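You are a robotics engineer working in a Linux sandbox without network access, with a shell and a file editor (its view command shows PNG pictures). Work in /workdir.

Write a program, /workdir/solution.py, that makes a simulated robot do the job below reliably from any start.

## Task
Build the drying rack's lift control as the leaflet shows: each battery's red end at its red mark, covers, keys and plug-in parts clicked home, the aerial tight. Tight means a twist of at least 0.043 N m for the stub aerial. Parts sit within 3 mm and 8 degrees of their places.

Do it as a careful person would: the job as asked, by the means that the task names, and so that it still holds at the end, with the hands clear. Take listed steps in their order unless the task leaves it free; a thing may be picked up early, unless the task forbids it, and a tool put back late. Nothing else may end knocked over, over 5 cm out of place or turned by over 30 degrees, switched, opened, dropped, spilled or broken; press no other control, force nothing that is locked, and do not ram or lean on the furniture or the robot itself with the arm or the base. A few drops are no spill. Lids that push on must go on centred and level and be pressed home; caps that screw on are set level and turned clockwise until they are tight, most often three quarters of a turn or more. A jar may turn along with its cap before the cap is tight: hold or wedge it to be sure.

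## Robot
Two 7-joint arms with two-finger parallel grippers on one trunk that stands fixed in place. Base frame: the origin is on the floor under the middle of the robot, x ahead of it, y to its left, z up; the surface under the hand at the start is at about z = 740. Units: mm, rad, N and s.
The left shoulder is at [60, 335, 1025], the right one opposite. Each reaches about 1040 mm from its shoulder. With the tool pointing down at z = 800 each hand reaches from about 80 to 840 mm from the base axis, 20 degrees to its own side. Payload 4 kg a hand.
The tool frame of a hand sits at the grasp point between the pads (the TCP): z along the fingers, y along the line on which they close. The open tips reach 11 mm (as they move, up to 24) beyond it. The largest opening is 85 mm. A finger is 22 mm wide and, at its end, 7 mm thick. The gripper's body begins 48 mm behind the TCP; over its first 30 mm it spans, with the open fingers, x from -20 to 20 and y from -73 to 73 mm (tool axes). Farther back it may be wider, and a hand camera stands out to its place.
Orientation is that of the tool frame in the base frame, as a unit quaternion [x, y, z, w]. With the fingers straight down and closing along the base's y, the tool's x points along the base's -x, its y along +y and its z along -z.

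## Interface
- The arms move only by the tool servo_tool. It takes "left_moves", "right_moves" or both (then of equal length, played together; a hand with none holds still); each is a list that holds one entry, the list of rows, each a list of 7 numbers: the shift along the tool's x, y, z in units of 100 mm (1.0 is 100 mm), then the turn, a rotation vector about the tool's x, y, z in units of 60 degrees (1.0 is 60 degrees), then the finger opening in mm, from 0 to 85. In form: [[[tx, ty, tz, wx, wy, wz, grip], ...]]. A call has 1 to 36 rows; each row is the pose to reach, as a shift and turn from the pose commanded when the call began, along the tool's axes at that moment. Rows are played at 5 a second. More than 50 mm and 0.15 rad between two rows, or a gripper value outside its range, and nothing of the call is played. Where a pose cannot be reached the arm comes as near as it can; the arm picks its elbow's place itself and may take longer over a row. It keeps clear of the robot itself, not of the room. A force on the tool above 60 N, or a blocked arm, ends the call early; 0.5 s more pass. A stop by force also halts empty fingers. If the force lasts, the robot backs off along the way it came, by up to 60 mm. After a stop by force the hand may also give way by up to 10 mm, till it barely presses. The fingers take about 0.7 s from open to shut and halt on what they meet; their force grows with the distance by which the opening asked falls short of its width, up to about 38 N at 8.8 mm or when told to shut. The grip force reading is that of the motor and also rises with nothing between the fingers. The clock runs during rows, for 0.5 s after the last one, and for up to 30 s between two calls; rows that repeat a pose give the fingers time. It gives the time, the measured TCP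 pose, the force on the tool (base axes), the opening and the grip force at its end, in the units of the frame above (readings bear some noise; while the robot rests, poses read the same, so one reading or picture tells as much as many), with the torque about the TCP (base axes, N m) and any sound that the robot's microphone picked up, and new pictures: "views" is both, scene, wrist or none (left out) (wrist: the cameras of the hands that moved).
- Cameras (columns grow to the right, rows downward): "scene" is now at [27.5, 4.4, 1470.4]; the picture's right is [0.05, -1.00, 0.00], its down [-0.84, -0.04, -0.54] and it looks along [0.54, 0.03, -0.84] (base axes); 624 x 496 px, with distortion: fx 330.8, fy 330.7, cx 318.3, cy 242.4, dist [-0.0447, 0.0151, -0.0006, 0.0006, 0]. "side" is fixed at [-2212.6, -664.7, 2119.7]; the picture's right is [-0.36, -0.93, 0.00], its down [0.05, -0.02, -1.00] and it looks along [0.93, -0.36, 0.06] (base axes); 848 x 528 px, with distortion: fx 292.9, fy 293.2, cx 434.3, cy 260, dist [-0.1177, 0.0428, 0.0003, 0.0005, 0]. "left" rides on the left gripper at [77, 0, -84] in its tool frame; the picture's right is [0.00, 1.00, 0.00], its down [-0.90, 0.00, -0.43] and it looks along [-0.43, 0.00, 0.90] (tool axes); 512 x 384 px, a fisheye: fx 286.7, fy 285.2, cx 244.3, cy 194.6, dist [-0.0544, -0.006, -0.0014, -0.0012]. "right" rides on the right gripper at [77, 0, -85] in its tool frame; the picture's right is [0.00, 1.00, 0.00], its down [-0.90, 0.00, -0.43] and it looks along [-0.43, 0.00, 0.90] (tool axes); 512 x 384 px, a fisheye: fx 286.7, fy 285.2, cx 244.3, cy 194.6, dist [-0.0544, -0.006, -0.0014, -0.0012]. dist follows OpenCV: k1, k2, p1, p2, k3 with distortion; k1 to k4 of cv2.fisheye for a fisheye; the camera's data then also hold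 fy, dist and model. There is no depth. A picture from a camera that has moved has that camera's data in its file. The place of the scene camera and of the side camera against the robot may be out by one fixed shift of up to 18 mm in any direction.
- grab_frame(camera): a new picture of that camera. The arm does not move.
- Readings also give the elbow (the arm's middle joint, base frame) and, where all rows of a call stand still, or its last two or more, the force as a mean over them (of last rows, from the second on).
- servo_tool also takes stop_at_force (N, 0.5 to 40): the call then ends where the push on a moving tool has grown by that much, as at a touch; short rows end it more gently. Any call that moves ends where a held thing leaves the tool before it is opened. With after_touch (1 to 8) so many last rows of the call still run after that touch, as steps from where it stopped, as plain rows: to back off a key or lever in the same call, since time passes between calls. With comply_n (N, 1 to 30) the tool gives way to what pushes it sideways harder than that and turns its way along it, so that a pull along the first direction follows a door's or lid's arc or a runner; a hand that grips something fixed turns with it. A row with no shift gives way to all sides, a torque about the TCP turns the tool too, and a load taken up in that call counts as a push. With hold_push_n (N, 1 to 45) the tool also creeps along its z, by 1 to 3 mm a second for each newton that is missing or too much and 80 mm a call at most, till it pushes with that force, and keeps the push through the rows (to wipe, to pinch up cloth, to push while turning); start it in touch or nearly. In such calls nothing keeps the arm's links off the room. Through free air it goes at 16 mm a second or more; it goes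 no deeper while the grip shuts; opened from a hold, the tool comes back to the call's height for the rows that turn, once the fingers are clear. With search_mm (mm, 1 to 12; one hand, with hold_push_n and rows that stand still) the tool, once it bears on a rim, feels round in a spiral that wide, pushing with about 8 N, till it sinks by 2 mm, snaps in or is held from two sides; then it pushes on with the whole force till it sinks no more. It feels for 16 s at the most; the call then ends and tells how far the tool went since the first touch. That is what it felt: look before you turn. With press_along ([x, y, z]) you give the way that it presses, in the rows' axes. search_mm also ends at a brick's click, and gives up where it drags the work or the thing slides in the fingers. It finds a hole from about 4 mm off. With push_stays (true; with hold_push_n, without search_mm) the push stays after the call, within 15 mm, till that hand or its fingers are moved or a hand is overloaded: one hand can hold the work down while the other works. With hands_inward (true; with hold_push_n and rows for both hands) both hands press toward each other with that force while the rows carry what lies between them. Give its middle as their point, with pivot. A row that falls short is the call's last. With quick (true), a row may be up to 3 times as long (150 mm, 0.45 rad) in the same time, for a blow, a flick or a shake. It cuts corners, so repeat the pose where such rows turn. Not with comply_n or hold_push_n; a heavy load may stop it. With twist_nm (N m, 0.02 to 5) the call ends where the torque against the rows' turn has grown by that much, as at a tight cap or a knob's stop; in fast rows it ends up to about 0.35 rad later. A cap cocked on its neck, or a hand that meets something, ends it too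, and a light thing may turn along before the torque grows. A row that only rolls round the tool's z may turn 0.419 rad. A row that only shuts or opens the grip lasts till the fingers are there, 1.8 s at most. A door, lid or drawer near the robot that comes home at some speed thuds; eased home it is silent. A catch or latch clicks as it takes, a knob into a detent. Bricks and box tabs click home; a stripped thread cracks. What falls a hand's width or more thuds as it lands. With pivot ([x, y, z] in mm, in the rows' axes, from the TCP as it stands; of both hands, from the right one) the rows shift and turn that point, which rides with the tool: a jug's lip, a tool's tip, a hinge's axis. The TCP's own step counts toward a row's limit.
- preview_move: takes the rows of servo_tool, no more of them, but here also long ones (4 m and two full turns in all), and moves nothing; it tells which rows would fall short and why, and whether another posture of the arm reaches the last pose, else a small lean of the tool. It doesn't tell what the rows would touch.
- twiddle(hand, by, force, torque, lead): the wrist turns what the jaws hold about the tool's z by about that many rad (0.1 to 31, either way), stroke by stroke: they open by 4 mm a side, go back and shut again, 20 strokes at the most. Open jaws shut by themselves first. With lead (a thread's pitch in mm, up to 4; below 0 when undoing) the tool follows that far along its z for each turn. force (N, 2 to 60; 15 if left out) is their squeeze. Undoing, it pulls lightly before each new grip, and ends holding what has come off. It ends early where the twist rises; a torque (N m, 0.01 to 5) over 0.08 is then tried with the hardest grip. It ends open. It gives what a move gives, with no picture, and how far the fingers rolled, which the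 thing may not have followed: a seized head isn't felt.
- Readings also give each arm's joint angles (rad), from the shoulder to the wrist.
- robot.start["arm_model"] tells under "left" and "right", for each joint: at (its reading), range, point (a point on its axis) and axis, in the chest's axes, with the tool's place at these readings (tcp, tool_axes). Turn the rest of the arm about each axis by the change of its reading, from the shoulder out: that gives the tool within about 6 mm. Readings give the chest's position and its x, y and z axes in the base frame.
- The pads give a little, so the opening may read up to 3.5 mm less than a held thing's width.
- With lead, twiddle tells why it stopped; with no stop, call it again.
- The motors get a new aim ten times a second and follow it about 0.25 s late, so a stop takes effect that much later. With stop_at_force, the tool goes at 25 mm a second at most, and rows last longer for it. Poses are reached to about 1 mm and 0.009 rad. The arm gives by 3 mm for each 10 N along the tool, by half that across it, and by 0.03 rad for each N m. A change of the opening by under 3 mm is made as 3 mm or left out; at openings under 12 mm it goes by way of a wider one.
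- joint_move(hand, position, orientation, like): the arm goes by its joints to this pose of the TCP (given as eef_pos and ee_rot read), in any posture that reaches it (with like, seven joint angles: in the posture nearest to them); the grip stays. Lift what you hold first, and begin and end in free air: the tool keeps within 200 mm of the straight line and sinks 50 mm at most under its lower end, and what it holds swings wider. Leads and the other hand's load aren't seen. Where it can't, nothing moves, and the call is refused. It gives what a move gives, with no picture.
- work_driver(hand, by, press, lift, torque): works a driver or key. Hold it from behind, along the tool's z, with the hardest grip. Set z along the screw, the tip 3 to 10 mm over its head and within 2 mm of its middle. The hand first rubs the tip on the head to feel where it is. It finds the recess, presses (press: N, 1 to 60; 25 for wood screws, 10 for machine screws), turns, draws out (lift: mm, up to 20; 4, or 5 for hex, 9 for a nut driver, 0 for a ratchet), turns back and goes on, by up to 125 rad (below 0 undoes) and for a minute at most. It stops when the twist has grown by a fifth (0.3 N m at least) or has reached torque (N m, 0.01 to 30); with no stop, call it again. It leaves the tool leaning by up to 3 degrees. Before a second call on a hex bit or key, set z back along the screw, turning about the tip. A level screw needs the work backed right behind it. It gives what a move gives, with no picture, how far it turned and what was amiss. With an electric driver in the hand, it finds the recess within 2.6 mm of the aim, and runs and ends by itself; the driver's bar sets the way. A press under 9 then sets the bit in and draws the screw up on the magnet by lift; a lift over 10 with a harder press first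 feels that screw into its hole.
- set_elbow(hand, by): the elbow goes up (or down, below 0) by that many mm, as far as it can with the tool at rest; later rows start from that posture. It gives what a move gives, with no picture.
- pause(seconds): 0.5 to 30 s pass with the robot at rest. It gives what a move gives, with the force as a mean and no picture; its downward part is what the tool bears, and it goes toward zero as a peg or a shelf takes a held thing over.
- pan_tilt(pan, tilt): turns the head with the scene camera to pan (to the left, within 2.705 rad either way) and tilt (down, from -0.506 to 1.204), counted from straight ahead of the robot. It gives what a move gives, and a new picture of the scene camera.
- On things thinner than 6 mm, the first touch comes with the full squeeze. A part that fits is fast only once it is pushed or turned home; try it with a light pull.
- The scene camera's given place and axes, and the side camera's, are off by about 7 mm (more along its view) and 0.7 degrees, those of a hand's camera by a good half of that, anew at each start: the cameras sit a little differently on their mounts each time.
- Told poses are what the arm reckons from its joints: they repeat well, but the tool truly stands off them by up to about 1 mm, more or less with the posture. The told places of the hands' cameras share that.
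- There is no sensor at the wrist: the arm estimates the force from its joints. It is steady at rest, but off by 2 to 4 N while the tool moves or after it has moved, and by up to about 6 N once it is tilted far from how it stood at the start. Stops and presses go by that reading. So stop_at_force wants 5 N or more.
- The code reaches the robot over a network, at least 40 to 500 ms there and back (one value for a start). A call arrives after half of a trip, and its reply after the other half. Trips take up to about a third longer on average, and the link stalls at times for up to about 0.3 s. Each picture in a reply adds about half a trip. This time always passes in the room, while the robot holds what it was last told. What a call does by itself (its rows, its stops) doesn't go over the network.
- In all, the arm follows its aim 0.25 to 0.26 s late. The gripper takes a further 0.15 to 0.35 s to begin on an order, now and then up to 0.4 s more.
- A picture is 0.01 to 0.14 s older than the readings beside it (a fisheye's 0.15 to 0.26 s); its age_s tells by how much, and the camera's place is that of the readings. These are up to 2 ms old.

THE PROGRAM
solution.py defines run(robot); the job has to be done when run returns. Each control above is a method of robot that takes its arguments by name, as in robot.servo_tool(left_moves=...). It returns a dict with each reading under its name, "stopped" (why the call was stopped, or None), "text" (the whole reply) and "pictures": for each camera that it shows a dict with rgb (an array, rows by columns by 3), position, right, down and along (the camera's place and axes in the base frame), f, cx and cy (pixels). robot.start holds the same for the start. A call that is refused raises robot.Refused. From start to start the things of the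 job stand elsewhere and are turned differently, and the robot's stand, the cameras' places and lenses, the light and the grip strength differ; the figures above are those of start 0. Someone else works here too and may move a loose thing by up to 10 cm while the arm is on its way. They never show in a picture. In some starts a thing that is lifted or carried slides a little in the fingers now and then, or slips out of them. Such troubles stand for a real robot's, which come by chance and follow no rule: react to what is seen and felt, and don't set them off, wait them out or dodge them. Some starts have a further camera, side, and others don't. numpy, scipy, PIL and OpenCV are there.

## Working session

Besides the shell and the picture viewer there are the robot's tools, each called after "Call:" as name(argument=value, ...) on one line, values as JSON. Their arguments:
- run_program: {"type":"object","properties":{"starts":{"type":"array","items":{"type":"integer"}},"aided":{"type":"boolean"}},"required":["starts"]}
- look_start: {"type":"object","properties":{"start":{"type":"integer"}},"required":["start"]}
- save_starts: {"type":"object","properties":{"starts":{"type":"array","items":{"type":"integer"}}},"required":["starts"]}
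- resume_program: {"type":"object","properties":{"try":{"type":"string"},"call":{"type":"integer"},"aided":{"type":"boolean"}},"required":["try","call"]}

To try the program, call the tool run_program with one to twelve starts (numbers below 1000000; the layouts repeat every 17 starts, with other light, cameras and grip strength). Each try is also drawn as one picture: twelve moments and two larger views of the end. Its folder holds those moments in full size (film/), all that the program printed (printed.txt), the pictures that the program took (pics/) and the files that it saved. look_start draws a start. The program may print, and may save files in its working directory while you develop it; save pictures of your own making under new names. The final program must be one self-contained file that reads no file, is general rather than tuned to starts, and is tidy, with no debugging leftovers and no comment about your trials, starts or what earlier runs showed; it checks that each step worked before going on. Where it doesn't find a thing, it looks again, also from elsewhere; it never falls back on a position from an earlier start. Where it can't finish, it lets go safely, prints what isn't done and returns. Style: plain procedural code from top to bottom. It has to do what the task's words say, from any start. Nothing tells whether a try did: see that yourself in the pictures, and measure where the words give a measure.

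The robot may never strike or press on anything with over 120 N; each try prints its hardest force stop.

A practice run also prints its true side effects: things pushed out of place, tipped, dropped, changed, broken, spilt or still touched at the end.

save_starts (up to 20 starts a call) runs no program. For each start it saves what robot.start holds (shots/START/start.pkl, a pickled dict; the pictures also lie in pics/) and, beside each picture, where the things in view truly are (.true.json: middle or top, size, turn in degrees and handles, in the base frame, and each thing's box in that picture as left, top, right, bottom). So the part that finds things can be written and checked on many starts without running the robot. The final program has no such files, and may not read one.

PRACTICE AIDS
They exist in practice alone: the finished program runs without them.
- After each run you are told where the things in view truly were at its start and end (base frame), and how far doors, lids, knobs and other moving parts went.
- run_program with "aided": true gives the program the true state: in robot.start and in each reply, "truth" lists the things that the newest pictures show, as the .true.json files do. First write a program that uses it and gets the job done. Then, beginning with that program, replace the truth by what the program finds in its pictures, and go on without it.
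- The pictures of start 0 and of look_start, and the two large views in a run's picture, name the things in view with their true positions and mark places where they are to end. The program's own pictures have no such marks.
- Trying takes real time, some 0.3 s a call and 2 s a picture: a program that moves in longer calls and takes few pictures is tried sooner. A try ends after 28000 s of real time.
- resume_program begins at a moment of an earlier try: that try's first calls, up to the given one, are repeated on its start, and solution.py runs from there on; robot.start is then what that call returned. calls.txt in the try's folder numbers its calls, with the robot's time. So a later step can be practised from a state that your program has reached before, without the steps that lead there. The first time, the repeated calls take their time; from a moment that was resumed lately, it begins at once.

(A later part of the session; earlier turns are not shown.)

```bash
cd /workdir; cat src/a_geom.py src/b_parts.py
```

```text
"""Builds the lift control of the drying rack as its leaflet shows.

Frames are 4 x 4 matrices, lengths mm, angles degrees.  Things are found with
the hand cameras and located by fitting the edges of small solid models.
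"""
from contextlib import suppress
from functools import cache
from heapq import heappop, heappush
from itertools import cycle, islice, product
from types import SimpleNamespace

import cv2
import numpy as np
from numpy.linalg import inv, norm
from scipy.spatial.transform import Rotation

HANDS = ("left", "right")
SIDE = {"left": 1, "right": -1}
UP = np.array([0.0, 0.0, 1.0])
DOWN = np.diag([-1.0, 1.0, -1.0])
S = SimpleNamespace()


class Trouble(Exception):
    """A step did not work."""


# ---------------------------------------------------------------- geometry

def unit(v):
    return v / np.maximum(norm(v, axis=-1, keepdims=True), 1e-9)


def wrap(angle, period=360):
    return (angle + period / 2) % period - period / 2


def turn(axis, angle):
    c, s = np.cos(np.radians(angle)), np.sin(np.radians(angle))
    return np.roll(np.array([[1, 0, 0], [0, c, -s], [0, s, c]]), "xyz".index(axis), (0, 1))


def frame(place=(0, 0, 0), axes=np.eye(3)):
    T = np.eye(4)
    T[:3, 3], T[:3, :3] = place, axes
    return T


def flat(x, y, z, yaw=0):
    return frame((x, y, z), turn("z", yaw))


def tilted(vector):
    """The axes after a turn by this rotation vector."""
    return cv2.Rodrigues(np.radians(vector, dtype=float))[0]


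def nudge(d):
    """The frame of a shift and a rotation vector."""
    return frame(d[:3], tilted(d[3:]))


def rotvec(R):
    return Rotation.from_matrix(R).as_rotvec(degrees=True)


def apply(T, points):
    return points @ T[:3, :3].T + T[:3, 3]


def raised(T, dz):
    return frame(UP * dz) @ T


def heading(v):
    return np.degrees(np.arctan2(v[1], v[0]))


def between(a, b):
    return np.degrees(np.arccos(np.clip(unit(a) @ unit(b), -1, 1)))


def swing(a, b):
    """The shortest turn that takes direction a to b, as a rotation vector."""
    return unit(np.cross(a, b)) * between(a, b)


def rect(x, y, a, b):
    return np.array([x, y]) + np.array([[-a, -b], [a, -b], [a, b], [-a, b]]) / 2


def disc(x, y, d):
    t = np.arange(20) * np.pi / 10
    return np.array([x, y]) + 0.503 * d * np.stack([np.cos(t), np.sin(t)], 1)


def solid(low, high, z0, z1, colour):
    """A convex piece between two outlines: corners, face normals and edges."""
    n = len(low)
    V = np.vstack([np.c_[low, np.full(n, z0)], np.c_[high, np.full(n, z1)]]).astype(float)
    i, j = np.arange(n), (np.arange(n) + 1) % n
    N = np.vstack([unit(np.cross(V[j] - V[i], V[i + n] - V[i])), -UP, UP])
    lines = [line for a, b in zip(i, j)
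             for line in ((a, b, a, n, False), (a + n, b + n, a, n + 1, False), (b, b + n, a, b, n > 8))]
    return SimpleNamespace(V=V, N=N, lines=lines, colour=colour, solid=True, round=n > 8,
                           middle=frame((V.min(0) + V.max(0)) / 2), halves=np.ptp(V, axis=0) / 2)


def box(x, y, a, b, z0, z1, colour=None):
    return solid(rect(x, y, a, b), rect(x, y, a, b), z0, z1, colour)


def rod(x, y, d, z0, z1, colour=None, top=None):
    return solid(disc(x, y, d), disc(x, y, top or d), z0, z1, colour)


def mark(outline, z, colour=None, facing=1):
    """A flat patch on a surface."""
    n = len(outline)
    return SimpleNamespace(V=np.c_[outline, np.full(n, z)], N=facing * UP[None], colour=colour, solid=False,
                           middle=np.eye(4), lines=[(a, (a + 1) % n, 0, 0, False) for a in range(n)])


def placed(pieces, T):
    return [SimpleNamespace(**{**vars(p), "V": apply(T, p.V), "N": p.N @ T[:3, :3].T, "middle": T @ p.middle})
            for p in pieces]


def model(pieces, step=1.5):
    """Points along the edges of the pieces, with their direction and the normals on either side."""
    rows = []
    for p in pieces:
        for a, b, f, g, smooth in p.lines:
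            d = p.V[b] - p.V[a]
            n = max(1, int(norm(d) / step + 0.137))
            t = (np.arange(n)[:, None] + 0.5) / n
            rows.append(np.c_[p.V[a] + t * d, np.tile(np.r_[unit(d), p.N[f], p.N[g], smooth], (n, 1))])
    M = np.vstack(rows)
    return SimpleNamespace(pieces=pieces, P=M[:, :3], along=M[:, 3:6], N1=M[:, 6:9], N2=M[:, 9:12],
                           smooth=M[:, 12] > 0)


def hidden(pieces, eye, points):
    """Which points lie behind one of the pieces, seen from the eye."""
    out, rays = np.zeros(len(points), bool), (points - eye).T.copy()
    for p in pieces:
        if p.solid:
            room = (p.N @ p.V.T).max(1) - 0.08 - p.N @ eye
            rate = p.N @ rays
            t = room[:, None] / np.where(rate == 0, 1e-9, rate)
            out |= np.where(rate < 0, t, 0).max(0) < np.minimum(np.where(rate >= 0, t, 1).min(0), 0.9975)
    return out


def visible(m, eye):
    """The indices of the model's edge points that the eye sees."""
    ray = unit(eye - m.P)
    a, b = (m.N1 * ray).sum(1), (m.N2 * ray).sum(1)
    i = np.flatnonzero(np.where(m.smooth, (a > 0) != (b > 0), np.maximum(a, b) > 0.02))
    return i[~hidden(m.pieces, eye, m.P[i])]


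# ---------------------------------------------------------------- the parts
# Each part's z points up as it is built in, from its lower face.  A battery's
# z runs from its middle to its red end.

BAY_X, SLOT_Y = -65.5, 12.5
KEY_X, KEY_Y = {"green": -36, "red": -12, "blue": 12, "yellow": 36}, -11.5
BOARD_X = 35.5
FLAT, TOPPLED, ON_EDGE = np.eye(3), turn("y", 90), turn("x", 90)


def shell_pieces():
    floor = box(0, 0, 200, 58, 0, 4, "grey")
    floor.lines = []
    pieces = [floor, box(-30.2, 0, 2.8, 52, 4, 10, "grey")]
    for k in (-1, 1):
        y = k * SLOT_Y
        pieces += [box(0, k * 27.5, 200, 3, 0, 10, "grey"), box(k * 98.5, 0, 3, 52, 0, 10, "grey")]
        for j in (-1, 1):
            pieces += [box(BAY_X + j * 27.1, y, 1.8, 7.7, 4, 17, "grey"),
                       box(BAY_X + j * 14.1, y, 5.7, 20, 4, 8, "grey"),
                       mark(rect(BAY_X + j * 5.05, y, 10.1, 13.1), 4.3, "red" if j == k else "white")]
            pieces += [box(BAY_X + j * 17.1, y + i * 9.1, 5.7, 2.8, 4, 15.3, "grey") for i in (-1, 1)]
    for x, y in ((-56.2, 16.6), (-56.2, -16.6), (56.2, -16.6)):
        pieces += [rod(BOARD_X + x, y, 9, 4, 10, "grey"), rod(BOARD_X + x, y, 4.1, 10, 16.1, "grey")]
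    return pieces + [rod(BOARD_X + 56.2, 16.6, 9, 4, 10, "grey"), rod(BOARD_X, 0, 9, 4, 10, "grey")]


def board_pieces():
    pieces = [box(0, 0, 122, 49, 0, 3, "green")]
    for x in KEY_X.values():
        pieces += [box(x, KEY_Y, 9.8, 9.8, 3, 7.8, "black"), box(x, KEY_Y, 4.5, 4.5, 7.8, 16.1, "white")]
    pieces += [mark(disc(x, y, 5.3), 3) for x, y in ((-56.2, 16.6), (-56.2, -16.6), (56.2, -16.6))]
    pieces += [rod(x, 12.5, 2.8, 3, 7) for x in (-17, 1, 21)]
    return pieces + [rod(-40, 12.5, 9.8, 3, 15.8, "yellow"), rod(-40, 12.5, 6, 15.8, 24.5, "yellow"),
                     rod(47, 12.5, 11, 3, 11), rod(47, 12.5, 5.6, 11, 24.7)]


def plate_pieces():
    pieces = [box(0, 0, 129.8, 58, 0, 17.5, "white"),
              mark(disc(-40, 12.5, 12.2), 17.5, "black"), mark(disc(47, 12.5, 8.8), 17.5, "black")]
    for colour, x in KEY_X.items():
        pieces += [mark(rect(x, KEY_Y, 18, 18), 17.5, "black"), mark(rect(x, -24.5, 15.5, 4.2), 17.5, colour)]
    return pieces


def part(pieces, seats=(), lows=(), entry=0.0, centre=None, lies=(FLAT,), falls=(), aside=0.0):
    """seats: its frames in the shell; lows: finger tip heights over its lower side;
    entry: the height over the seat at which it meets its pins; lies: the ways it can lie;
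    falls: further ways after a fall; aside: how far from its middle, along y, there is room to press on it."""
    corners, body = np.vstack([p.V for p in pieces]), pieces[0].V
    size = np.ptp(body, axis=0)
    return SimpleNamespace(pieces=pieces, model=model(pieces, 2.5 if size.max() > 60 else 1.2), seats=seats,
                           lows=lows, entry=entry, aside=aside, round=len(body) > 8, size=size, body=body,
                           centre=body.mean(0) if centre is None else np.array(centre),
                           low=corners.min(0), high=corners.max(0), lies=lies, falls=falls)


def seats(x, y, z, ways):
    return [flat(x, y, z, yaw) for yaw in np.arange(ways) * 360 / ways]


PARTS = {
    "shell": part(shell_pieces()),
    "battery": part([rod(0, 0, 13.8, -24.7, 8.7, "black"), rod(0, 0, 13.8, 8.7, 24.7, "red")],
                    [flat(BAY_X, SLOT_Y * k, 15, 90 - 90 * k) @ frame(axes=turn("x", spin) @ turn("y", 90))
                     for k in (1, -1) for spin in (0, -12, 12)], (4.5,), 8.5, (0, 0, 0), [TOPPLED]),
    "board": part(board_pieces(), seats(BOARD_X, 0, 10, 1), (-0.6,), 6, aside=2),
    "radio": part([box(0, 0, 29.6, 13.8, 0, 9.4, "purple"), mark(rect(0, 0, 15.9, 9.9), 9.4, "white")],
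                  seats(BOARD_X - 8, 12.5, 13, 2), (2.5, 0.5), 6, falls=[turn("x", a) for a in (90, 180, 270)]),
    "buzzer": part([rod(0, 0, 13.9, 0, 7.7, "black"), rod(0, 0, 13.9, 7.7, 9.9, "black", 11.6), mark(disc(0, 0, 2.4), 9.9)],
                   seats(BOARD_X + 21, 12.5, 13, 12), (2.5, 0.5), 6, (0, 0, 5), falls=[TOPPLED]),
    "cover": part([box(0, 0, 69, 58, 0, 17.5, "white")], seats(BAY_X, 0, 10, 2), (6,), 7),
    "plate": part(plate_pieces(), seats(BOARD_X - 0.2, 0, 10, 1), (6,), 10, aside=6),
    "aerial": part([rod(0, 0, 18.2, 0, 16.5, "grey"), rod(0, 0, 18.2, 16.5, 22.3, "grey", 9.8),
                    rod(0, 0, 9.8, 22.3, 45.5, "grey", 8.5), rod(0, 0, 8.5, 45.5, 48.6, "grey", 4.5)],
                   seats(BOARD_X - 40, 12.5, 28, 12), (3,), 8, (0, 0, 10.5), [turn("y", 99), FLAT]),
    "wheel": part([rod(0, 0, 19.8, 0, 13.4, "black"), rod(0, 0, 19.8, 13.4, 14.4, "black", 18)],
                  seats(BOARD_X + 47, 12.5, 28, 12), (4,), 7, (0, 0, 7.2), [FLAT, TOPPLED]),
    **{colour: part([box(0, 0, 15.8, 15.8, 0, 20.8, colour), mark(rect(0, 0, 5.1, 5.1), 0, "black", -1)],
                    seats(BOARD_X + x, KEY_Y, 18, 4), (2.5, 7, 11.5), 9, lies=[TOPPLED, FLAT]) for colour, x in KEY_X.items()},
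}
SOCKETED = ("buzzer", "wheel", *KEY_X)
ORDER = ("battery", "battery", "board", "buzzer", "radio", "cover", "plate", "aerial", "wheel",
         "green", "yellow", "red", "blue")


def thing(kind, T=None, fallen=False):
    """A part in the room; a fallen one may lie any way round, on anything."""
    return SimpleNamespace(kind=kind, T=T, fallen=fallen, pieces=PARTS[kind].pieces, model=PARTS[kind].model)


def lies(item):
    return [*PARTS[item.kind].lies, *PARTS[item.kind].falls * item.fallen]


def centre_of(item):
    return apply(item.T, PARTS[item.kind].centre)
```

```bash
cd /workdir; cat src/c_vision.py
```

```text
# ---------------------------------------------------------------- pictures

# Each colour runs from its dull to its glossy look (see hues), and has a width.
COLOURS = {
    "table": ((0, 0, -0.25), (0, 0, 0.05), 0.03),
    "beige": ((0.16, 0.08, 0.1), (0.16, 0.08, 0.5), 0.025),
    "white": ((0.11, 0.11, 0.2), (0.14, 0.13, 1.1), 0.04),
    "grey": ((0.07, 0.19, -0.6), (0.08, 0.2, -0.05), 0.035),
    "black": ((0.03, 0.05, -1.5), (0.1, 0.16, -0.55), 0.05),
    "red": ((1.3, 0.06, -0.8), (0.5, 0.12, 0.05), 0.09),
    "green": ((-0.55, -0.42, -0.9), (-0.17, -0.11, -0.15), 0.06),
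    "blue": ((-0.38, 0.7, -0.7), (-0.07, 0.36, 0.1), 0.08),
    "yellow": ((0.28, -1.15, -0.5), (0.17, -0.3, 0.4), 0.08),
    "orange": ((0.95, -0.75, -0.6), (0.55, -0.35, 0.1), 0.08),
    "purple": ((0.44, 0.76, -0.5), (0.21, 0.37, 0), 0.06),
}


def tip(opening):
    """How far the finger tips reach beyond the grasp point."""
    return np.sqrt(57.15 ** 2 - (opening / 2 - 5) ** 2) - 32.7


def finger_pieces(opening):
    z = tip(opening)
    return [piece for s in (-1, 1) for piece in (box(0, s * (opening / 2 + 3.4), 23.5, 8.5, z - 40, z + 1),
                                                 box(0, s * (opening / 2 + 11), 22, 12, z - 60, z - 5))]


def finger_faces(opening):
    """The light sides of the two finger tips, which face the camera."""
    faces = [mark(rect(19.8 - tip(opening), s * (opening / 2 + 4.5), 34.5, 5.2), 10.5) for s in (-1, 1)]
    return model(placed(faces, frame(axes=turn("y", 90))), 1.0)


def table_tint(logs):
    """The two colour ratios of the light green top, which is the commonest green thing in view."""
    tints = logs[logs[..., 2] > 4, :2]
    green, level = -tints.mean(1), 0.1
    for _ in range(8):
        level = (np.percentile(green, 10) + np.median(green[green >= min(level, green.max())])) / 2
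    return np.median(tints[green >= level], 0)


def hues(hand, image):
    """Per pixel the logarithms of red / green, blue / green and brightness, less those of the table nearby."""
    r, g, b = np.log(image + 4).transpose(2, 0, 1)
    logs = np.dstack([r - g, b - g, (r + g + b) / 3])
    smooth = cv2.blur(logs, (5, 5))
    if hand not in S.tint:
        S.tint[hand] = table_tint(smooth)
    tint = S.tint[hand]
    for reach in (0.07, 0.05):
        bare = (norm(smooth[..., :2] - tint, axis=2) < reach) & (smooth[..., 2] > 3.6)
        tint = np.median(smooth[bare, :2], 0) if bare.any() else tint
    bare = cv2.erode(bare.astype(np.float32), np.ones((5, 5)))[..., None] + 1e-6
    small = cv2.resize(np.dstack([logs * bare, bare]), None, fx=0.25, fy=0.25, interpolation=cv2.INTER_AREA)
    near = sum(cv2.GaussianBlur(small, (0, 0), width) * weight for width, weight in ((2.5, 1), (8, 0.02), (30, 0.0004)))
    return logs - cv2.resize(near[..., :3] / near[..., 3:], logs.shape[1::-1])


def odds(values):
    """Per pixel and colour, from 0 to 1, how well that colour fits."""
    fits = []
    for dull, glossy, width in COLOURS.values():
        scale = np.float32([1 / width, 1 / width, 0.3 / width])
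        line, off = np.float32(np.subtract(glossy, dull)) * scale, (values - np.float32(dull)) * scale
        off -= np.clip(off @ line / (line @ line), 0, 1)[..., None] * line
        fits.append(1 / (1 + off ** 2 @ np.float32([0.5, 0.5, 0.5])) ** 2)
    fits = dict(zip(COLOURS, fits / np.maximum(np.max(fits, 0), 0.05)))
    return {**fits, "black": np.maximum(fits["black"], 0.6 * fits["grey"]), "grey": np.maximum(fits["grey"], 0.5 * fits["black"])}


def make_view(hand, picture, tool, opening):
    axes = Rotation.from_matrix(np.array([picture[k] for k in ("right", "down", "along")]).T).as_matrix()
    image = cv2.GaussianBlur(picture["rgb"].astype(np.float32), (0, 0), 0.6)
    return SimpleNamespace(hand=hand, picture=picture, told=frame(picture["position"], axes), tool=tool, opening=opening,
                           image=image, odds=odds(hues(hand, image)), screens=placed(finger_pieces(opening), tool))


def camera(view):
    return view.told @ S.mount[view.hand]


def project(view, T, points):
    """Pixels of points that are given in the frame T."""
    c, p = apply(inv(camera(view)) @ T, points), view.picture
    r = np.hypot(c[..., 0], c[..., 1])
    angle = np.arctan2(r, c[..., 2])
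    scale = angle * np.polyval([*p["dist"][::-1], 1], angle ** 2) / np.maximum(r, 1e-9)
    return np.stack([p["cx"] + p["f"] * c[..., 0] * scale, p["cy"] + p["fy"] * c[..., 1] * scale], -1)


def sample(image, uv, mode=cv2.INTER_CUBIC):
    return cv2.remap(image, uv.astype(np.float32), None, mode, borderMode=cv2.BORDER_REPLICATE)


def in_picture(view, uv):
    h, w = view.image.shape[:2]
    centred = np.abs(uv - [w / 2, h / 2])
    return (centred[..., 0] < w / 2 - 6) & (centred[..., 1] < h / 2 - 6) & (norm(centred, axis=-1) < 270)


def outline(view, m, T):
    """The model's edge points that the view shows: their indices, pixels and normals."""
    eye = camera(view)[:3, 3]
    i = visible(m, apply(inv(T), eye))
    i = i[~hidden(view.screens, eye, apply(T, m.P[i]))]
    i = i[in_picture(view, project(view, T, m.P[i]))]
    uv = project(view, T, m.P[i])
    return i, uv, unit(project(view, T, m.P[i] + 0.2 * m.along[i]) - uv)[:, ::-1] * [1, -1]


def find_edges(view, m, T, reach):
    """For each edge point the image edge within reach pixels, with the normal and a weight."""
    i, uv, n = outline(view, m, T)
    if len(i) == 0:
        return i, uv, n, np.zeros(0)
    s = np.arange(-reach - 1, reach + 1.01, 0.5)
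    line = uv[:, None] + s[:, None] * n[:, None]
    profile = sum(sample(view.image, line + k * (n[:, None, ::-1] * [1, -1])) for k in (-1.2, 0, 1.2)) / 3
    slope = norm(profile[:, 2:] - profile[:, :-2], axis=2)
    before, at, after, s = slope[:, :-2], slope[:, 1:-1], slope[:, 2:], s[2:-2]
    peak = (at >= after) & (at > before)
    k = np.arange(len(i)), np.argmax(peak * np.sqrt(at) * np.exp(-(s / reach) ** 2), 1)
    a, b, c = before[k], at[k], after[k]
    offset = s[k[1]] + 0.25 * np.clip((a - c) / np.minimum(a - 2 * b + c, -1e-6), -2, 2)
    return i, uv + offset[:, None] * n, n, peak[k] * b ** 2 / (b ** 2 + 100)


def adjust(scene, spread, reaches, x=None):
    """Fits unknowns x, known to about their spread; scene(x) lists (view, model, frame).

    Returns x and the share of edge points that found their edge.
    """
    x, prior = np.zeros(len(spread)) if x is None else x, np.diag(1 / np.array(spread, float) ** 2)
    for reach in reaches:
        found = [find_edges(view, m, T, reach) for view, m, T in scene(x)]
        weight = np.concatenate([f[3] for f in found])
        misses = [np.concatenate([((project(view, T, m.P[i]) - uv) * n).sum(1)
                                  for (view, m, T), (i, uv, n, _) in zip(scene(x + dx), found)])
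                  for dx in np.vstack([0 * x, 1e-3 * np.eye(len(x))])]
        J, step = (np.array(misses[1:]) - misses[0]).T / 1e-3, 0 * x
        for _ in range(8):
            miss = misses[0] + J @ step
            JW = J.T * weight / (1 + (miss / max(0.6, reach / 5)) ** 2)
            step = -np.linalg.solve(JW @ J + prior, JW @ misses[0] + prior @ x)
        x = x + step
    return x, (weight * (np.abs(miss) < 1)).sum() / max(len(miss), 1)


def fit(views, m, T, spread, reaches=(8, 6, 4, 3, 2), axes=np.eye(3)):
    """The frame near T at which the model matches; spread is for shifts and turns along the axes."""
    centre = frame(apply(T, m.P.mean(0)), axes)
    local = inv(centre) @ T
    x, share = adjust(lambda x: [(view, m, centre @ nudge(x) @ local) for view in views], spread, reaches)
    return centre @ nudge(x) @ local, share
```

```bash
cd /workdir; cat src/d_arm.py src/e_plan.py
```

```text
# ---------------------------------------------------------------- the arms

UPPER_ARM, FOREARM, WRIST = 421.0, 314.0, 309.5
EYE = np.array([77.0, 0.0, -84.0])
TABLE, HOVER = 740.0, 45.0
HOME = np.array([320.0, 320.0])


def take(reply):
    """Keeps the readings of a reply."""
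    S.reply = reply
    S.clicks += any(line.startswith("heard") and "snap" in line for line in reply["text"].split("\n"))
    S.tool = {h: frame(reply[h + "_eef_pos"], Rotation.from_quat(reply[h + "_ee_rot"]).as_matrix()) for h in HANDS}
    return reply


def opening(hand):
    return S.reply[hand + "_grip_width"]


def posture(hand, T):
    """The arm at a tool pose with its elbow up: its spare reach, its wrist's bend and roll."""
    shoulder = np.array(S.reply["chest position"]) + np.array([60, 335 * SIDE[hand], 0]) @ S.reply["chest axes"]
    wrist = T[:3, 3] - WRIST * T[:3, 2]
    span, line = norm(wrist - shoulder), unit(wrist - shoulder)
    along = min((UPPER_ARM ** 2 - FOREARM ** 2 + span ** 2) / (2 * span), UPPER_ARM)
    elbow = shoulder + along * line + np.sqrt(UPPER_ARM ** 2 - along ** 2) * unit(UP - line * line[2])
    back = (elbow - wrist) @ T[:3, :3]
    inward = np.cross(np.cross(elbow - shoulder, wrist - elbow), wrist - elbow)
    return SimpleNamespace(shoulder=shoulder, elbow=elbow, wrist=wrist, spare=UPPER_ARM + FOREARM - span, span=span,
                           ahead=(elbow - shoulder)[:2] @ unit(line[:2]), bend=between(back, -UP),
                           flex=90 - between(inward, T[:3, 2]), roll=heading(back) % 360, bearing=heading(line))


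def tool_axes(yaw, lean=(0, 0, 0)):
    return tilted(lean) @ turn("z", yaw) @ DOWN


def leans_of(*angles):
    """No lean, and leans by these angles to eight sides."""
    return [np.zeros(3)] + [turn("z", side)[:, 0] * angle for side in range(0, 360, 45) for angle in angles]


def yaw_and_lean(T):
    lean = swing(-UP, T[:3, 2])
    return heading(-(tilted(-lean) @ T[:3, 0])), lean


def glide(start, end, step=40.0, roll=0.0):
    """Poses from start to end; of the two ways to turn, the one nearer to roll is taken."""
    (yaw0, lean0), (yaw1, lean1) = yaw_and_lean(start), yaw_and_lean(end)
    change, shift = roll + wrap(yaw1 - yaw0 - roll), end[:3, 3] - start[:3, 3]
    n = int(max(norm(shift) / step, (abs(change) + norm(lean1 - lean0)) / 7.5)) + 1
    return [frame(start[:3, 3] + t * shift, tool_axes(yaw0 + t * change, lean0 + t * (lean1 - lean0)))
            for t in np.arange(1, n + 1) / n]


def winding(hand, goal):
    """By how much the tool has to yaw to get to the goal without the wrist passing its stop."""
    now = 180 - SIDE[hand] * np.degrees(S.reply[hand + "_joint angles"][6])
    yaws = []
    for T, roll in ((S.aim[hand], now), (goal, posture(hand, goal).roll)):
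        rough = roll + posture(hand, T).bearing
        yaws.append(rough + wrap(yaw_and_lean(T)[0] - rough))
    return yaws[1] - yaws[0]


def play(hand, poses, grip=None, **options):
    """Moves the tool through the poses.  The commanded pose isn't told: it is reckoned, and drawn toward the measured one."""
    S.grip[hand] = S.grip[hand] if grip is None else float(np.clip(grip, 0, 85))
    for k in range(0, len(poses), 36):
        steps = [inv(S.aim[hand]) @ T for T in poses[k:k + 36]]
        rows = [[*map(float, np.r_[T[:3, 3] / 100, rotvec(T[:3, :3]) / 60]), S.grip[hand]] for T in steps]
        reply = take(S.robot.servo_tool(**{hand + "_moves": [rows]}, views="none", **options))
        aim = S.aim[hand] @ steps[-1]
        off = inv(aim) @ S.tool[hand]
        off = np.r_[off[:3, 3], rotvec(off[:3, :3])]
        lost = reply["stopped"] or ("out of reach" in reply["text"] and (norm(off[:3]) > 2.5 or norm(off[3:]) > 1.5))
        S.aim[hand] = S.tool[hand] if lost else aim if options else aim @ nudge(off / 2)
        if S.load and hand == S.hand and (opening(hand) < 6 or "left the tool" in (reply["stopped"] or "")):
            item, S.load = S.load, None
            raise Trouble("the %s slipped out" % item.kind)
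        if lost:
            break
    return reply


def move(hand, *poses, grip=None, step=40.0, rest=0, **options):
    """Moves straight from pose to pose, then rests for so many rows."""
    rows = [S.aim[hand]]
    for T in poses:
        rows += glide(rows[-1], T, step)
    return play(hand, rows[1:] + rows[-1:] * rest, grip, **options)


def off_wall(points):
    return S.wall - apply(inv(S.desk), np.array(points))[..., 1]


def raise_elbow(hand):
    """Brings the elbow back up if it has strayed far, or toward the wall."""
    top, elbow = posture(hand, S.tool[hand]).elbow, S.reply[hand + "_elbow"]
    if norm(top - elbow) > 80 or off_wall(elbow) < min(off_wall(top) - 30, 190):
        take(S.robot.set_elbow(hand=hand, by=100))
        S.aim[hand] = S.tool[hand]


def steer(hand, poses, grip=None):
    """Plays the poses; where the elbow could swing into the wall, only a few at a time."""
    while poses:
        raise_elbow(hand)
        walled = off_wall(posture(hand, S.tool[hand]).shoulder) < 500
        n = max(int((off_wall(S.reply[hand + "_elbow"]) - 70) / 30), 1) if walled else len(poses)
        play(hand, glide(S.aim[hand], poses[0]) + poses[1:n], grip)
        poses = poses[n:] if norm(S.aim[hand] - poses[:n][-1]) < 6 else []


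def snap(hand):
    picture = S.robot.grab_frame(camera=hand)["pictures"][hand]
    return make_view(hand, picture, S.tool[hand], opening(hand))


def begin(robot):
    S.robot, S.clicks, S.table = robot, 0, TABLE
    take(robot.start)
    S.aim = dict(S.tool)
    S.grip = {h: 85.0 for h in HANDS}
    S.mount = {h: np.eye(4) for h in HANDS}
    S.tint, S.hand, S.load, S.held, S.handled = {}, None, None, None, None
    S.shell, S.todo, S.taken, S.things = thing("shell"), list(ORDER), [], []
    S.rests, S.clutter, S.tall, S.failed = [], [], 90, []


# ---------------------------------------------------------------- room for the hand

@cache
def hand_balls(width):
    """Balls (x, y, z, radius) that fill the hand; those of its body carry a margin."""
    h, z = width / 2, tip(width)
    rods = [((0, 0, -92), (0, 0, -WRIST), 50), ((80, 0, -98), (40, 0, -115), 25), ((-42, -8, -100), (-42, 8, -100), 27)]
    for s in (-1, 1):
        rods += [((x, s * (h + 3.4), z - 3.4), (x, s * (h + 3.4), z - 22), 3.4) for x in (-7.6, -2.5, 2.5, 7.6)]
        rods += [((x, s * (h + 9.5), z - 10), (x, s * (h + 9.5), z - 34), 4) for x in (-5, 0, 5)]
        rods += [((x, s * (h + 15), z - 48), (x, s * 56, -78), 15) for x in (-7, 7)]
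        rods += [((50, s * 26, -156), (20, s * 26, -156), 30)]
    return np.array([[*p, r] for a, b, r in rods for p in np.linspace(a, b, int(norm(np.subtract(a, b)) / (1.2 * r)) + 2)])


@cache
def part_balls(kind):
    p = PARTS[kind]
    spans = [np.linspace(a + 3, b - 3, int((b - a) / 11) + 2) for a, b in zip(p.low, p.high)]
    return np.array([[*point, 3] for point in product(*spans)])


def obstacles(*but):
    """All that stands about, as boxes and cylinders: their inverse frames, half sizes and roundness."""
    pieces = placed(S.leaflets, frame(-S.desk[:3, 1] * S.tall / 12)) + S.rests + placed(S.clutter, frame(UP * S.tall))
    pieces += [p for t in S.things if not any(t is other for other in but) for p in placed(t.pieces, t.T) if p.solid]
    return inv([p.middle for p in pieces]), np.array([p.halves for p in pieces]), np.array([p.round for p in pieces])


def gap(balls, T, blocks):
    """The least distance between the blocks and balls that are given in the frame T."""
    local = blocks[0] @ T
    away = norm(np.maximum(np.abs(local[:, :3, 3]) - blocks[1], 0), axis=1)
    local, halves, rounds = (column[away < max(away.min() + 1, 200)] for column in (local, *blocks[1:]))
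    q = np.abs(local[:, :3, :3] @ balls[:, :3].T + local[:, :3, 3:])
    q[rounds, 0], q[rounds, 1] = np.hypot(q[rounds, 0], q[rounds, 1]), 0
    q -= halves[:, :, None]
    return (np.sqrt((np.maximum(q, 0) ** 2).sum(1)) + np.minimum(q.max(1), 0) - balls[:, 3]).min()


def height(balls, T):
    return (apply(T, balls[:, :3])[:, 2] - balls[:, 3]).min() - S.table


def ease(hand, T):
    """How far the arm stays within its limits, off the wall and off the other hand; 6 is ample, below 0 won't do."""
    arm = posture(hand, T)
    wall = off_wall([arm.elbow, arm.wrist]) - [130, 100]
    other = min(norm(point[:2] - HOME * [1, -SIDE[hand]]) for point in (arm.wrist, T[:3, 3])) - 170
    return min((arm.spare - 6) / 3, (arm.span - 270) / 8, max((arm.ahead - 60) / 8, -3), (110 - arm.bend) / 2, arm.flex / 3,
               (155 - abs(arm.roll - 180)) / 4, wall.min() / (14 if wall.min() > 0 else 5), other / 8)


def worry(room):
    return np.inf if room < -0.5 else max(6 - room, 0) ** 2 / 3


# ---------------------------------------------------------------- planning

def askew(item):
    """Whether it is the thin board with one long edge raised; the fingers then have to take it nearly level."""
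    return item.kind == "board" and abs(item.T[2, 1]) > 0.12


def perched(item):
    return centre_of(item)[2] > apply(on_bare_table(item.kind, item.T), PARTS[item.kind].centre)[2] + 2


def upright(item):
    return abs(item.T[2, 2]) < 0.5 if item.kind == "battery" else item.T[2, 2] > 0.9 and not askew(item)


def holds(item):
    """Ways to close the fingers on the thing: up, the closing line, width, tip heights, the least bite and a cost."""
    p, axes = PARTS[item.kind], item.T[:3, :3]
    k = np.argmax(np.abs(axes[2]))
    up, axis = axes[:, k] * np.sign(axes[2, k]), axes[:, 2 if p.round else 0]
    if p.round and k == 2:
        return [(up, axes @ turn("z", a)[:, 0], p.size[0], p.lows, 2.3, 0) for a in range(0, 360, 30)]
    if not p.round and not askew(item):
        return [(up, s * axes[:, j], p.size[j], p.lows, 2.3, 0)
                for j in range(3) for s in (-1, 1) if j != k and p.size[j] < 72]
    level = unit(UP - axis * axis[2])
    ups, ends = [level, unit(level + up)] if askew(item) else [level], []
    if item.kind == "battery" or (p.round and perched(item)):
        ups += [tilted(cant * axis) @ level for cant in (-14, 14)]
    if item.kind in ("battery", "buzzer", "wheel"):
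        ends = [(level, s * axis, np.ceil(p.high[2] - p.low[2]), (1.0,), 7.5, 12) for s in (-1, 1)]
    return ends + [(up, s * np.cross(up, axis), p.size[1], p.lows, p.size[1] / 2 - 0.6, 4 * (up is not level))
                   for up in ups for s in (-1, 1)]


def grasps(item, leans):
    """Ways to take the thing: tool frame, width and cost; those that have failed before cost more."""
    p, centre = PARTS[item.kind], centre_of(item)
    body = apply(item.T, p.body) - centre
    for up, y, width, lows, bite, cost in holds(item):
        along = np.cross(y, up)
        bottom = ((apply(item.T, item.model.P) - centre) @ up).min()
        long, high, under = np.ptp(body @ along), (body @ up).max() - bottom, centre + up * bottom
        for lean, low, shift in product(leans, lows, (0, -6, 6, -12, 12, -18, 18, -25, 25, -34, 34, -50, 50)):
            z = -tilted(y * lean) @ up
            across = z - up * (z @ up)
            if (abs(shift) > (long / 2.7 + 8 * item.fallen if long > 25 else 6 * (abs(lean) < 30)) or low > max(high - 8.5, lows[0])
                    or (long < 25 and low + 9 * norm(across) - shift * along @ across > high - bite)):
                continue
            knuckle = under + up * (low + 3.4 + 7.6 * norm(across)) - 3.4 * across + shift * along
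            G = frame(knuckle - z * (tip(width) - 3.4), np.c_[np.cross(y, z), y, z])
            failures = sum(norm(G[:3, 3] - place) < 5 for place in S.failed)
            yield G, width, (cost + abs(lean) / min(p.size[2], 6) + abs(shift) * max(12 / long, 0.25)
                             + low / 8 + width / 10 + 2 * failures ** 2)
    if item.kind == "board" and item.fallen:  # where its edges are blocked, the aerial's post serves as a handle
        for yaw, lean in product(range(0, 360, 45), (0, -12, 12, -24, 24)):
            tips = frame((-40, 12.5, 11), tool_axes(yaw) @ turn("y", lean))
            yield item.T @ tips @ frame(UP * tip(9.8)), 9.8, 25 + abs(lean) / 6


def strain(hand, T):
    crossing = max(-SIDE[hand] * T[1, 3], 0)
    return worry(min(ease(hand, T), ease(hand, raised(T, HOVER)))) + crossing / 60


def plans(item, targets, leans):
    """Yields ways to bring the thing to one of the targets (frame, cost), best first."""
    blocks, queue = obstacles(item), []
    for G, width, cost in grasps(item, leans):
        picks = [(hand, strain(hand, G) + (hand != S.hand)) for hand in HANDS]
        if height(hand_balls(width), G) < -1.5 or min(c for _, c in picks) == np.inf:
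            continue
        shut, *rooms = [gap(hand_balls(width + s), G, blocks) for s in (0, 6, 12)]
        tight, spare = min((worry(min(shut + 1, room) + 1) + (12 - s) / 2, s) for room, s in zip(rooms, (6, 12)))
        for (hand, effort), (T, extra) in product(picks, targets):
            P = T @ inv(item.T) @ G
            if P[2, 2] < -0.5 and tight + effort < np.inf and (drop := -height(hand_balls(width), P)) < 3.5:
                way = SimpleNamespace(hand=hand, grasp=G, release=P, target=T, width=width, wide=width + spare)
                heappush(queue, (cost + tight + effort + extra + 5 * max(drop - 1, 0), id(way), 0, way))
    while queue:
        cost, key, stage, way = heappop(queue)
        if stage == 2:
            way.cost = cost
            yield way
            continue
        if stage:
            cost += worry(min(gap(hand_balls(way.width + s), way.release, blocks) for s in (0, 4)) + 2)
        else:
            cost += strain(way.hand, way.release)
        if cost < np.inf:
            heappush(queue, (cost, key, stage + 1, way))


def bare_spots(item, blocks, radius):
    """Yields free places on the table near the thing and the shell, each with its cost, best first."""
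    spots = [apply(S.desk, np.array([x, y, 0])) for x in np.arange(*S.ends, 20) for y in range(40, 260, 20)]
    spots = [s for s in spots if on_table(s, 35 + radius) and norm(s - S.shell.T[:3, 3]) < 450]
    cost = [norm(s - S.shell.T[:3, 3]) / 150 + norm(s - item.T[:3, 3]) / 300 + max(norm(s[:2]) - 520, 0) / 30
            + worry(gap(np.array([[0, 0, 0, radius]]), frame(s + UP * 8), blocks) / 7 - 1.5) for s in spots]
    chosen = []
    for k in np.argsort(cost):
        if cost[k] < np.inf and all(norm(spots[k] - spot) > 50 - radius for spot in chosen):
            chosen.append(spots[k])
            yield spots[k], cost[k]


def rests(item, axes):
    """Free places on the table, with the thing's axes as given but for a turn about the vertical."""
    p, balls, blocks, found = PARTS[item.kind], part_balls(item.kind), obstacles(item), []
    for spot, cost in bare_spots(item, blocks, p.size[1] / 2):
        frames = [flat(*spot, yaw) @ resting(item.kind, axes) for yaw in range(0, 360, 10 if p.size.max() > 60 else 30)]
        found += [(T, cost) for T in frames
                  if gap(balls, T, blocks) > 8 and all(on_table(point, 10) for point in apply(T, p.body))]
        if len(found) >= 60:
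            break
    return found


def suits_seat(item, way):
    """A battery can't go in when held by its ends, nor the aerial when held off its axis."""
    if item.kind == "aerial":
        return norm((inv(item.T) @ way.grasp)[:2, 3]) < 1
    return item.kind != "battery" or way.width < 20


def transfers(item, depth):
    """Yields ways, with the costs of all that follow: to a seat, to a rest where the thing stands up, to one where it lies as now."""
    if upright(item):
        targets = [(S.shell.T @ seat, between(seat[:3, 0], -UP) / 4 if item.kind == "battery" else 0)
                   for seat in free_seats(item.kind)]
        ways = plans(item, targets, (0,) if item.kind == "aerial" else (0, -10, 10, -20, 20))
        for way in islice((way for way in ways if suits_seat(item, way)), 1):
            yield SimpleNamespace(**vars(way), final=True, costs=[way.cost])
    level = item.T[:3, :3] if askew(item) else levelled(item.kind, item.T)
    wishes = [level] if depth > 1 or upright(item) else []
    if not upright(item) and not askew(item):
        wishes.insert(0, FLAT if level[2, 2] > -0.5 else ON_EDGE)
    for axes in wishes if depth else ():
        leans = (0, -14, 14, -27, 27, -37, 37, -48, 48) if axes is level else (-35, 35, -45, 45)
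        tried = []
        for way in plans(item, rests(item, axes), leans):
            if len(tried) == 4 * depth + 2:
                break
            if not any(T is way.target for T in tried):
                tried.append(way.target)
                then, item.T = item.T, on_bare_table(item.kind, way.target)
                onward = SimpleNamespace(costs=[]) if axes is ON_EDGE else next_move(item, depth - 1)
                item.T = then
                if onward:
                    yield SimpleNamespace(**vars(way), final=False, costs=[way.cost + 5] + onward.costs)


def next_move(item, depth=2):
    """The next transfer on the thing's way to its seat; an awkward way is weighed against the others."""
    found = []
    for way in transfers(item, depth):
        found.append(way)
        if max(way.costs) < 28:
            break
    return min(found, key=lambda way: sum(way.costs), default=None)


def tips_on(item, aside, axes):
    """The pose with these axes in which the shut finger tips touch the thing's top, so far aside from its middle."""
    top = np.r_[centre_of(item)[:2], apply(item.T, PARTS[item.kind].body)[:, 2].max()] + aside
    tips = hand_balls(0)[:, :3] @ axes.T - UP * hand_balls(0)[:, 3:]
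    return frame(top - tips[tips[:, 2] < tips[:, 2].min() + 0.5].mean(0), axes)


def way_out(item):
    """For a thing that is hemmed in: a hand, the pose with its shut tips on the thing, and a shift toward free space."""
    blocks, centre, ways = obstacles(item), centre_of(item), []

    def room(line):
        gaps = np.clip([gap(part_balls(item.kind), frame(d * line) @ item.T, blocks) for d in (15, 40, 90)], -10, 25)
        return on_table(centre + 15 * line, 30), gaps @ [6, 2, 1] + 30 * line @ unit(centre - S.shell.T[:3, 3])

    line = max((turn("z", bearing)[:, 0] for bearing in range(0, 360, 15)), key=room)
    for yaw, lean, ahead in product(range(0, 360, 45), leans_of(10, 20), (0, 3, 6)):
        T, shift = tips_on(item, ahead * line, tool_axes(heading(line) + yaw, lean)), (15 - ahead) * line
        clear = min(gap(hand_balls(0), pose, blocks) for pose in (T, frame(shift) @ T))
        cost = worry(clear + 1) / 3 + ahead / 2 + norm(lean) / 2 + 4 * (yaw % 180 > 0)
        ways += [(cost + strain(hand, T), hand, T, shift) for hand in HANDS]
    return cheapest(ways)


def cheapest(ways):
    """Of ways that begin with their cost, the rest of the best one; nothing if none will do."""
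    return min((way for way in ways if way[0] < np.inf), key=lambda way: way[0], default=())[1:]


def warily(search, *args):
    """What the search finds; the clutter is taken to be tall unless that leaves no way."""
    for tall in (90, 45, 15):
        S.tall = tall
        found = search(*args)
        if found:
            return found
    raise Trouble("there is no room for the hands")


def levelled(kind, T):
    """The axes of a part at T as it would lie on a bare table."""
    axes = T[:3, :3]
    if PARTS[kind].round and abs(axes[2, 2]) < 0.7:
        return turn("z", heading(axes[:, 2])) @ turn("y", 99 if kind == "aerial" else 90)
    k = np.argmax(np.abs(axes[2]))
    return tilted(swing(axes[:, k] * np.sign(axes[2, k]), UP)) @ axes


def on_bare_table(kind, T):
    return frame((*apply(T, PARTS[kind].centre)[:2], S.table)) @ resting(kind, levelled(kind, T))


def free_seats(kind):
    return [seat for seat in PARTS[kind].seats if (kind, seat[1, 3]) not in S.taken]


def on_table(point, margin):
    x, y, _ = apply(inv(S.desk), point)
    return y > margin and S.ends[0] + margin < x < S.ends[1] - margin


def route(hand, goal, out, lift):
    """A way to the goal: up, away from the leaflets by so much at the most, across, and back in."""
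    ends = [raised(T, max(S.aim[hand][2, 3], goal[2, 3]) + lift - T[2, 3]) for T in (S.aim[hand], goal)]
    a, b = [frame(-S.desk[:3, 1] * np.clip(300 - off_wall(T[:3, 3]), 0, out)) @ T for T in ends]
    return (glide(S.aim[hand], ends[0], 25) + glide(ends[0], a, 25) + glide(a, b, 25, winding(hand, goal))
            + glide(b, ends[1], 25) + glide(ends[1], goal, 25))


def travel(hand, goal, grip=None):
    """Takes the hand, and its load, over everything to the goal and lets it settle; mid-way it keeps more room."""
    blocks, balls = obstacles(S.load), hand_balls(max(opening(hand), grip or 0))
    if S.load:
        cargo = part_balls(S.load.kind)
        balls = np.vstack([balls, np.c_[apply(S.held, cargo[:, :3]), cargo[:, 3]]])
    ways, slack = [], 3 - min(gap(balls, S.aim[hand], blocks), 0)
    for out, lift in sorted(product((0, 50, 100, 170), (0, 25, 55, 100)), key=sum):
        path, lacks = route(hand, goal, out, lift), [0]
        for T in path:
            away = min(norm(apply(T, EYE) - apply(end, EYE)) for end in (S.aim[hand], goal))
            if away > 5:
                clear = min(gap(balls, T, blocks), height(balls, T))
                lacks.append(max(7 - (clear + slack) / (1 + min(away, 75) / 22), -ease(hand, T), 0))
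        if max(lacks) < 7:
            ways.append((norm(lacks, 3) + len(path) / 100, path))
        if max(lacks) == 0:
            break
    if not ways:
        raise Trouble("no free way for the %s hand" % hand)
    cost, path = min(ways, key=lambda way: way[0])
    log("  travel", out, lift, "%.1f" % (len(path) / 100 - cost))  #D
    steer(hand, path + [goal] * 2, grip)
    if norm(S.tool[hand][:3, 3] - goal[:3, 3]) > 3 and norm(S.aim[hand] - goal) < 20:
        move(hand, goal, rest=2)
    if norm(S.tool[hand][:3, 3] - goal[:3, 3]) > 6:
        raise Trouble("the %s hand did not get there" % hand)


def park(hand):
    """Takes the hand to its own side, as far from the work as there is room."""
    homes = [frame((x, y * SIDE[hand], S.table + z), tool_axes(yaw))
             for x, y, z, yaw in product((300, 340, 380, 420), (200, 260, 320), (130, 180, 230), range(0, 360, 45))]
    homes.sort(key=lambda T: worry(ease(hand, T)) + (T[0, 3] - SIDE[hand] * T[1, 3]) / 12 - T[2, 3] / 40
               + abs(posture(hand, T).roll - 180) / 40)
    blocks = obstacles()
    travel(hand, next((T for T in homes if gap(hand_balls(opening(hand)), T, blocks) > 30), homes[0]))


def unwind(hand):
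    """Turns a wrist that has flipped over back again, well away from the table."""
    joints = S.reply[hand + "_joint angles"]
    if abs(joints[4]) > 2 or joints[5] < 0:
        place = np.r_[HOME * [1, SIDE[hand]], S.table + 200]
        move(hand, raised(S.aim[hand], place[2] - S.aim[hand][2, 3]), frame(place, S.aim[hand][:3, :3]))
        axes = tool_axes(180 - posture(hand, frame(place, tool_axes(0))).roll)
        take(S.robot.joint_move(hand=hand, position=place.tolist(), orientation=Rotation.from_matrix(axes).as_quat().tolist(),
                                like=[0, 0.3, 0, 2.2, 0, 0.7, 0]))
        S.aim[hand] = S.tool[hand]


def use(hand):
    """Makes this the working hand; the other one gets out of the way."""
    if S.hand != hand:
        S.hand = "left" if hand == "right" else "right"
        park(S.hand)
    S.hand = hand
```

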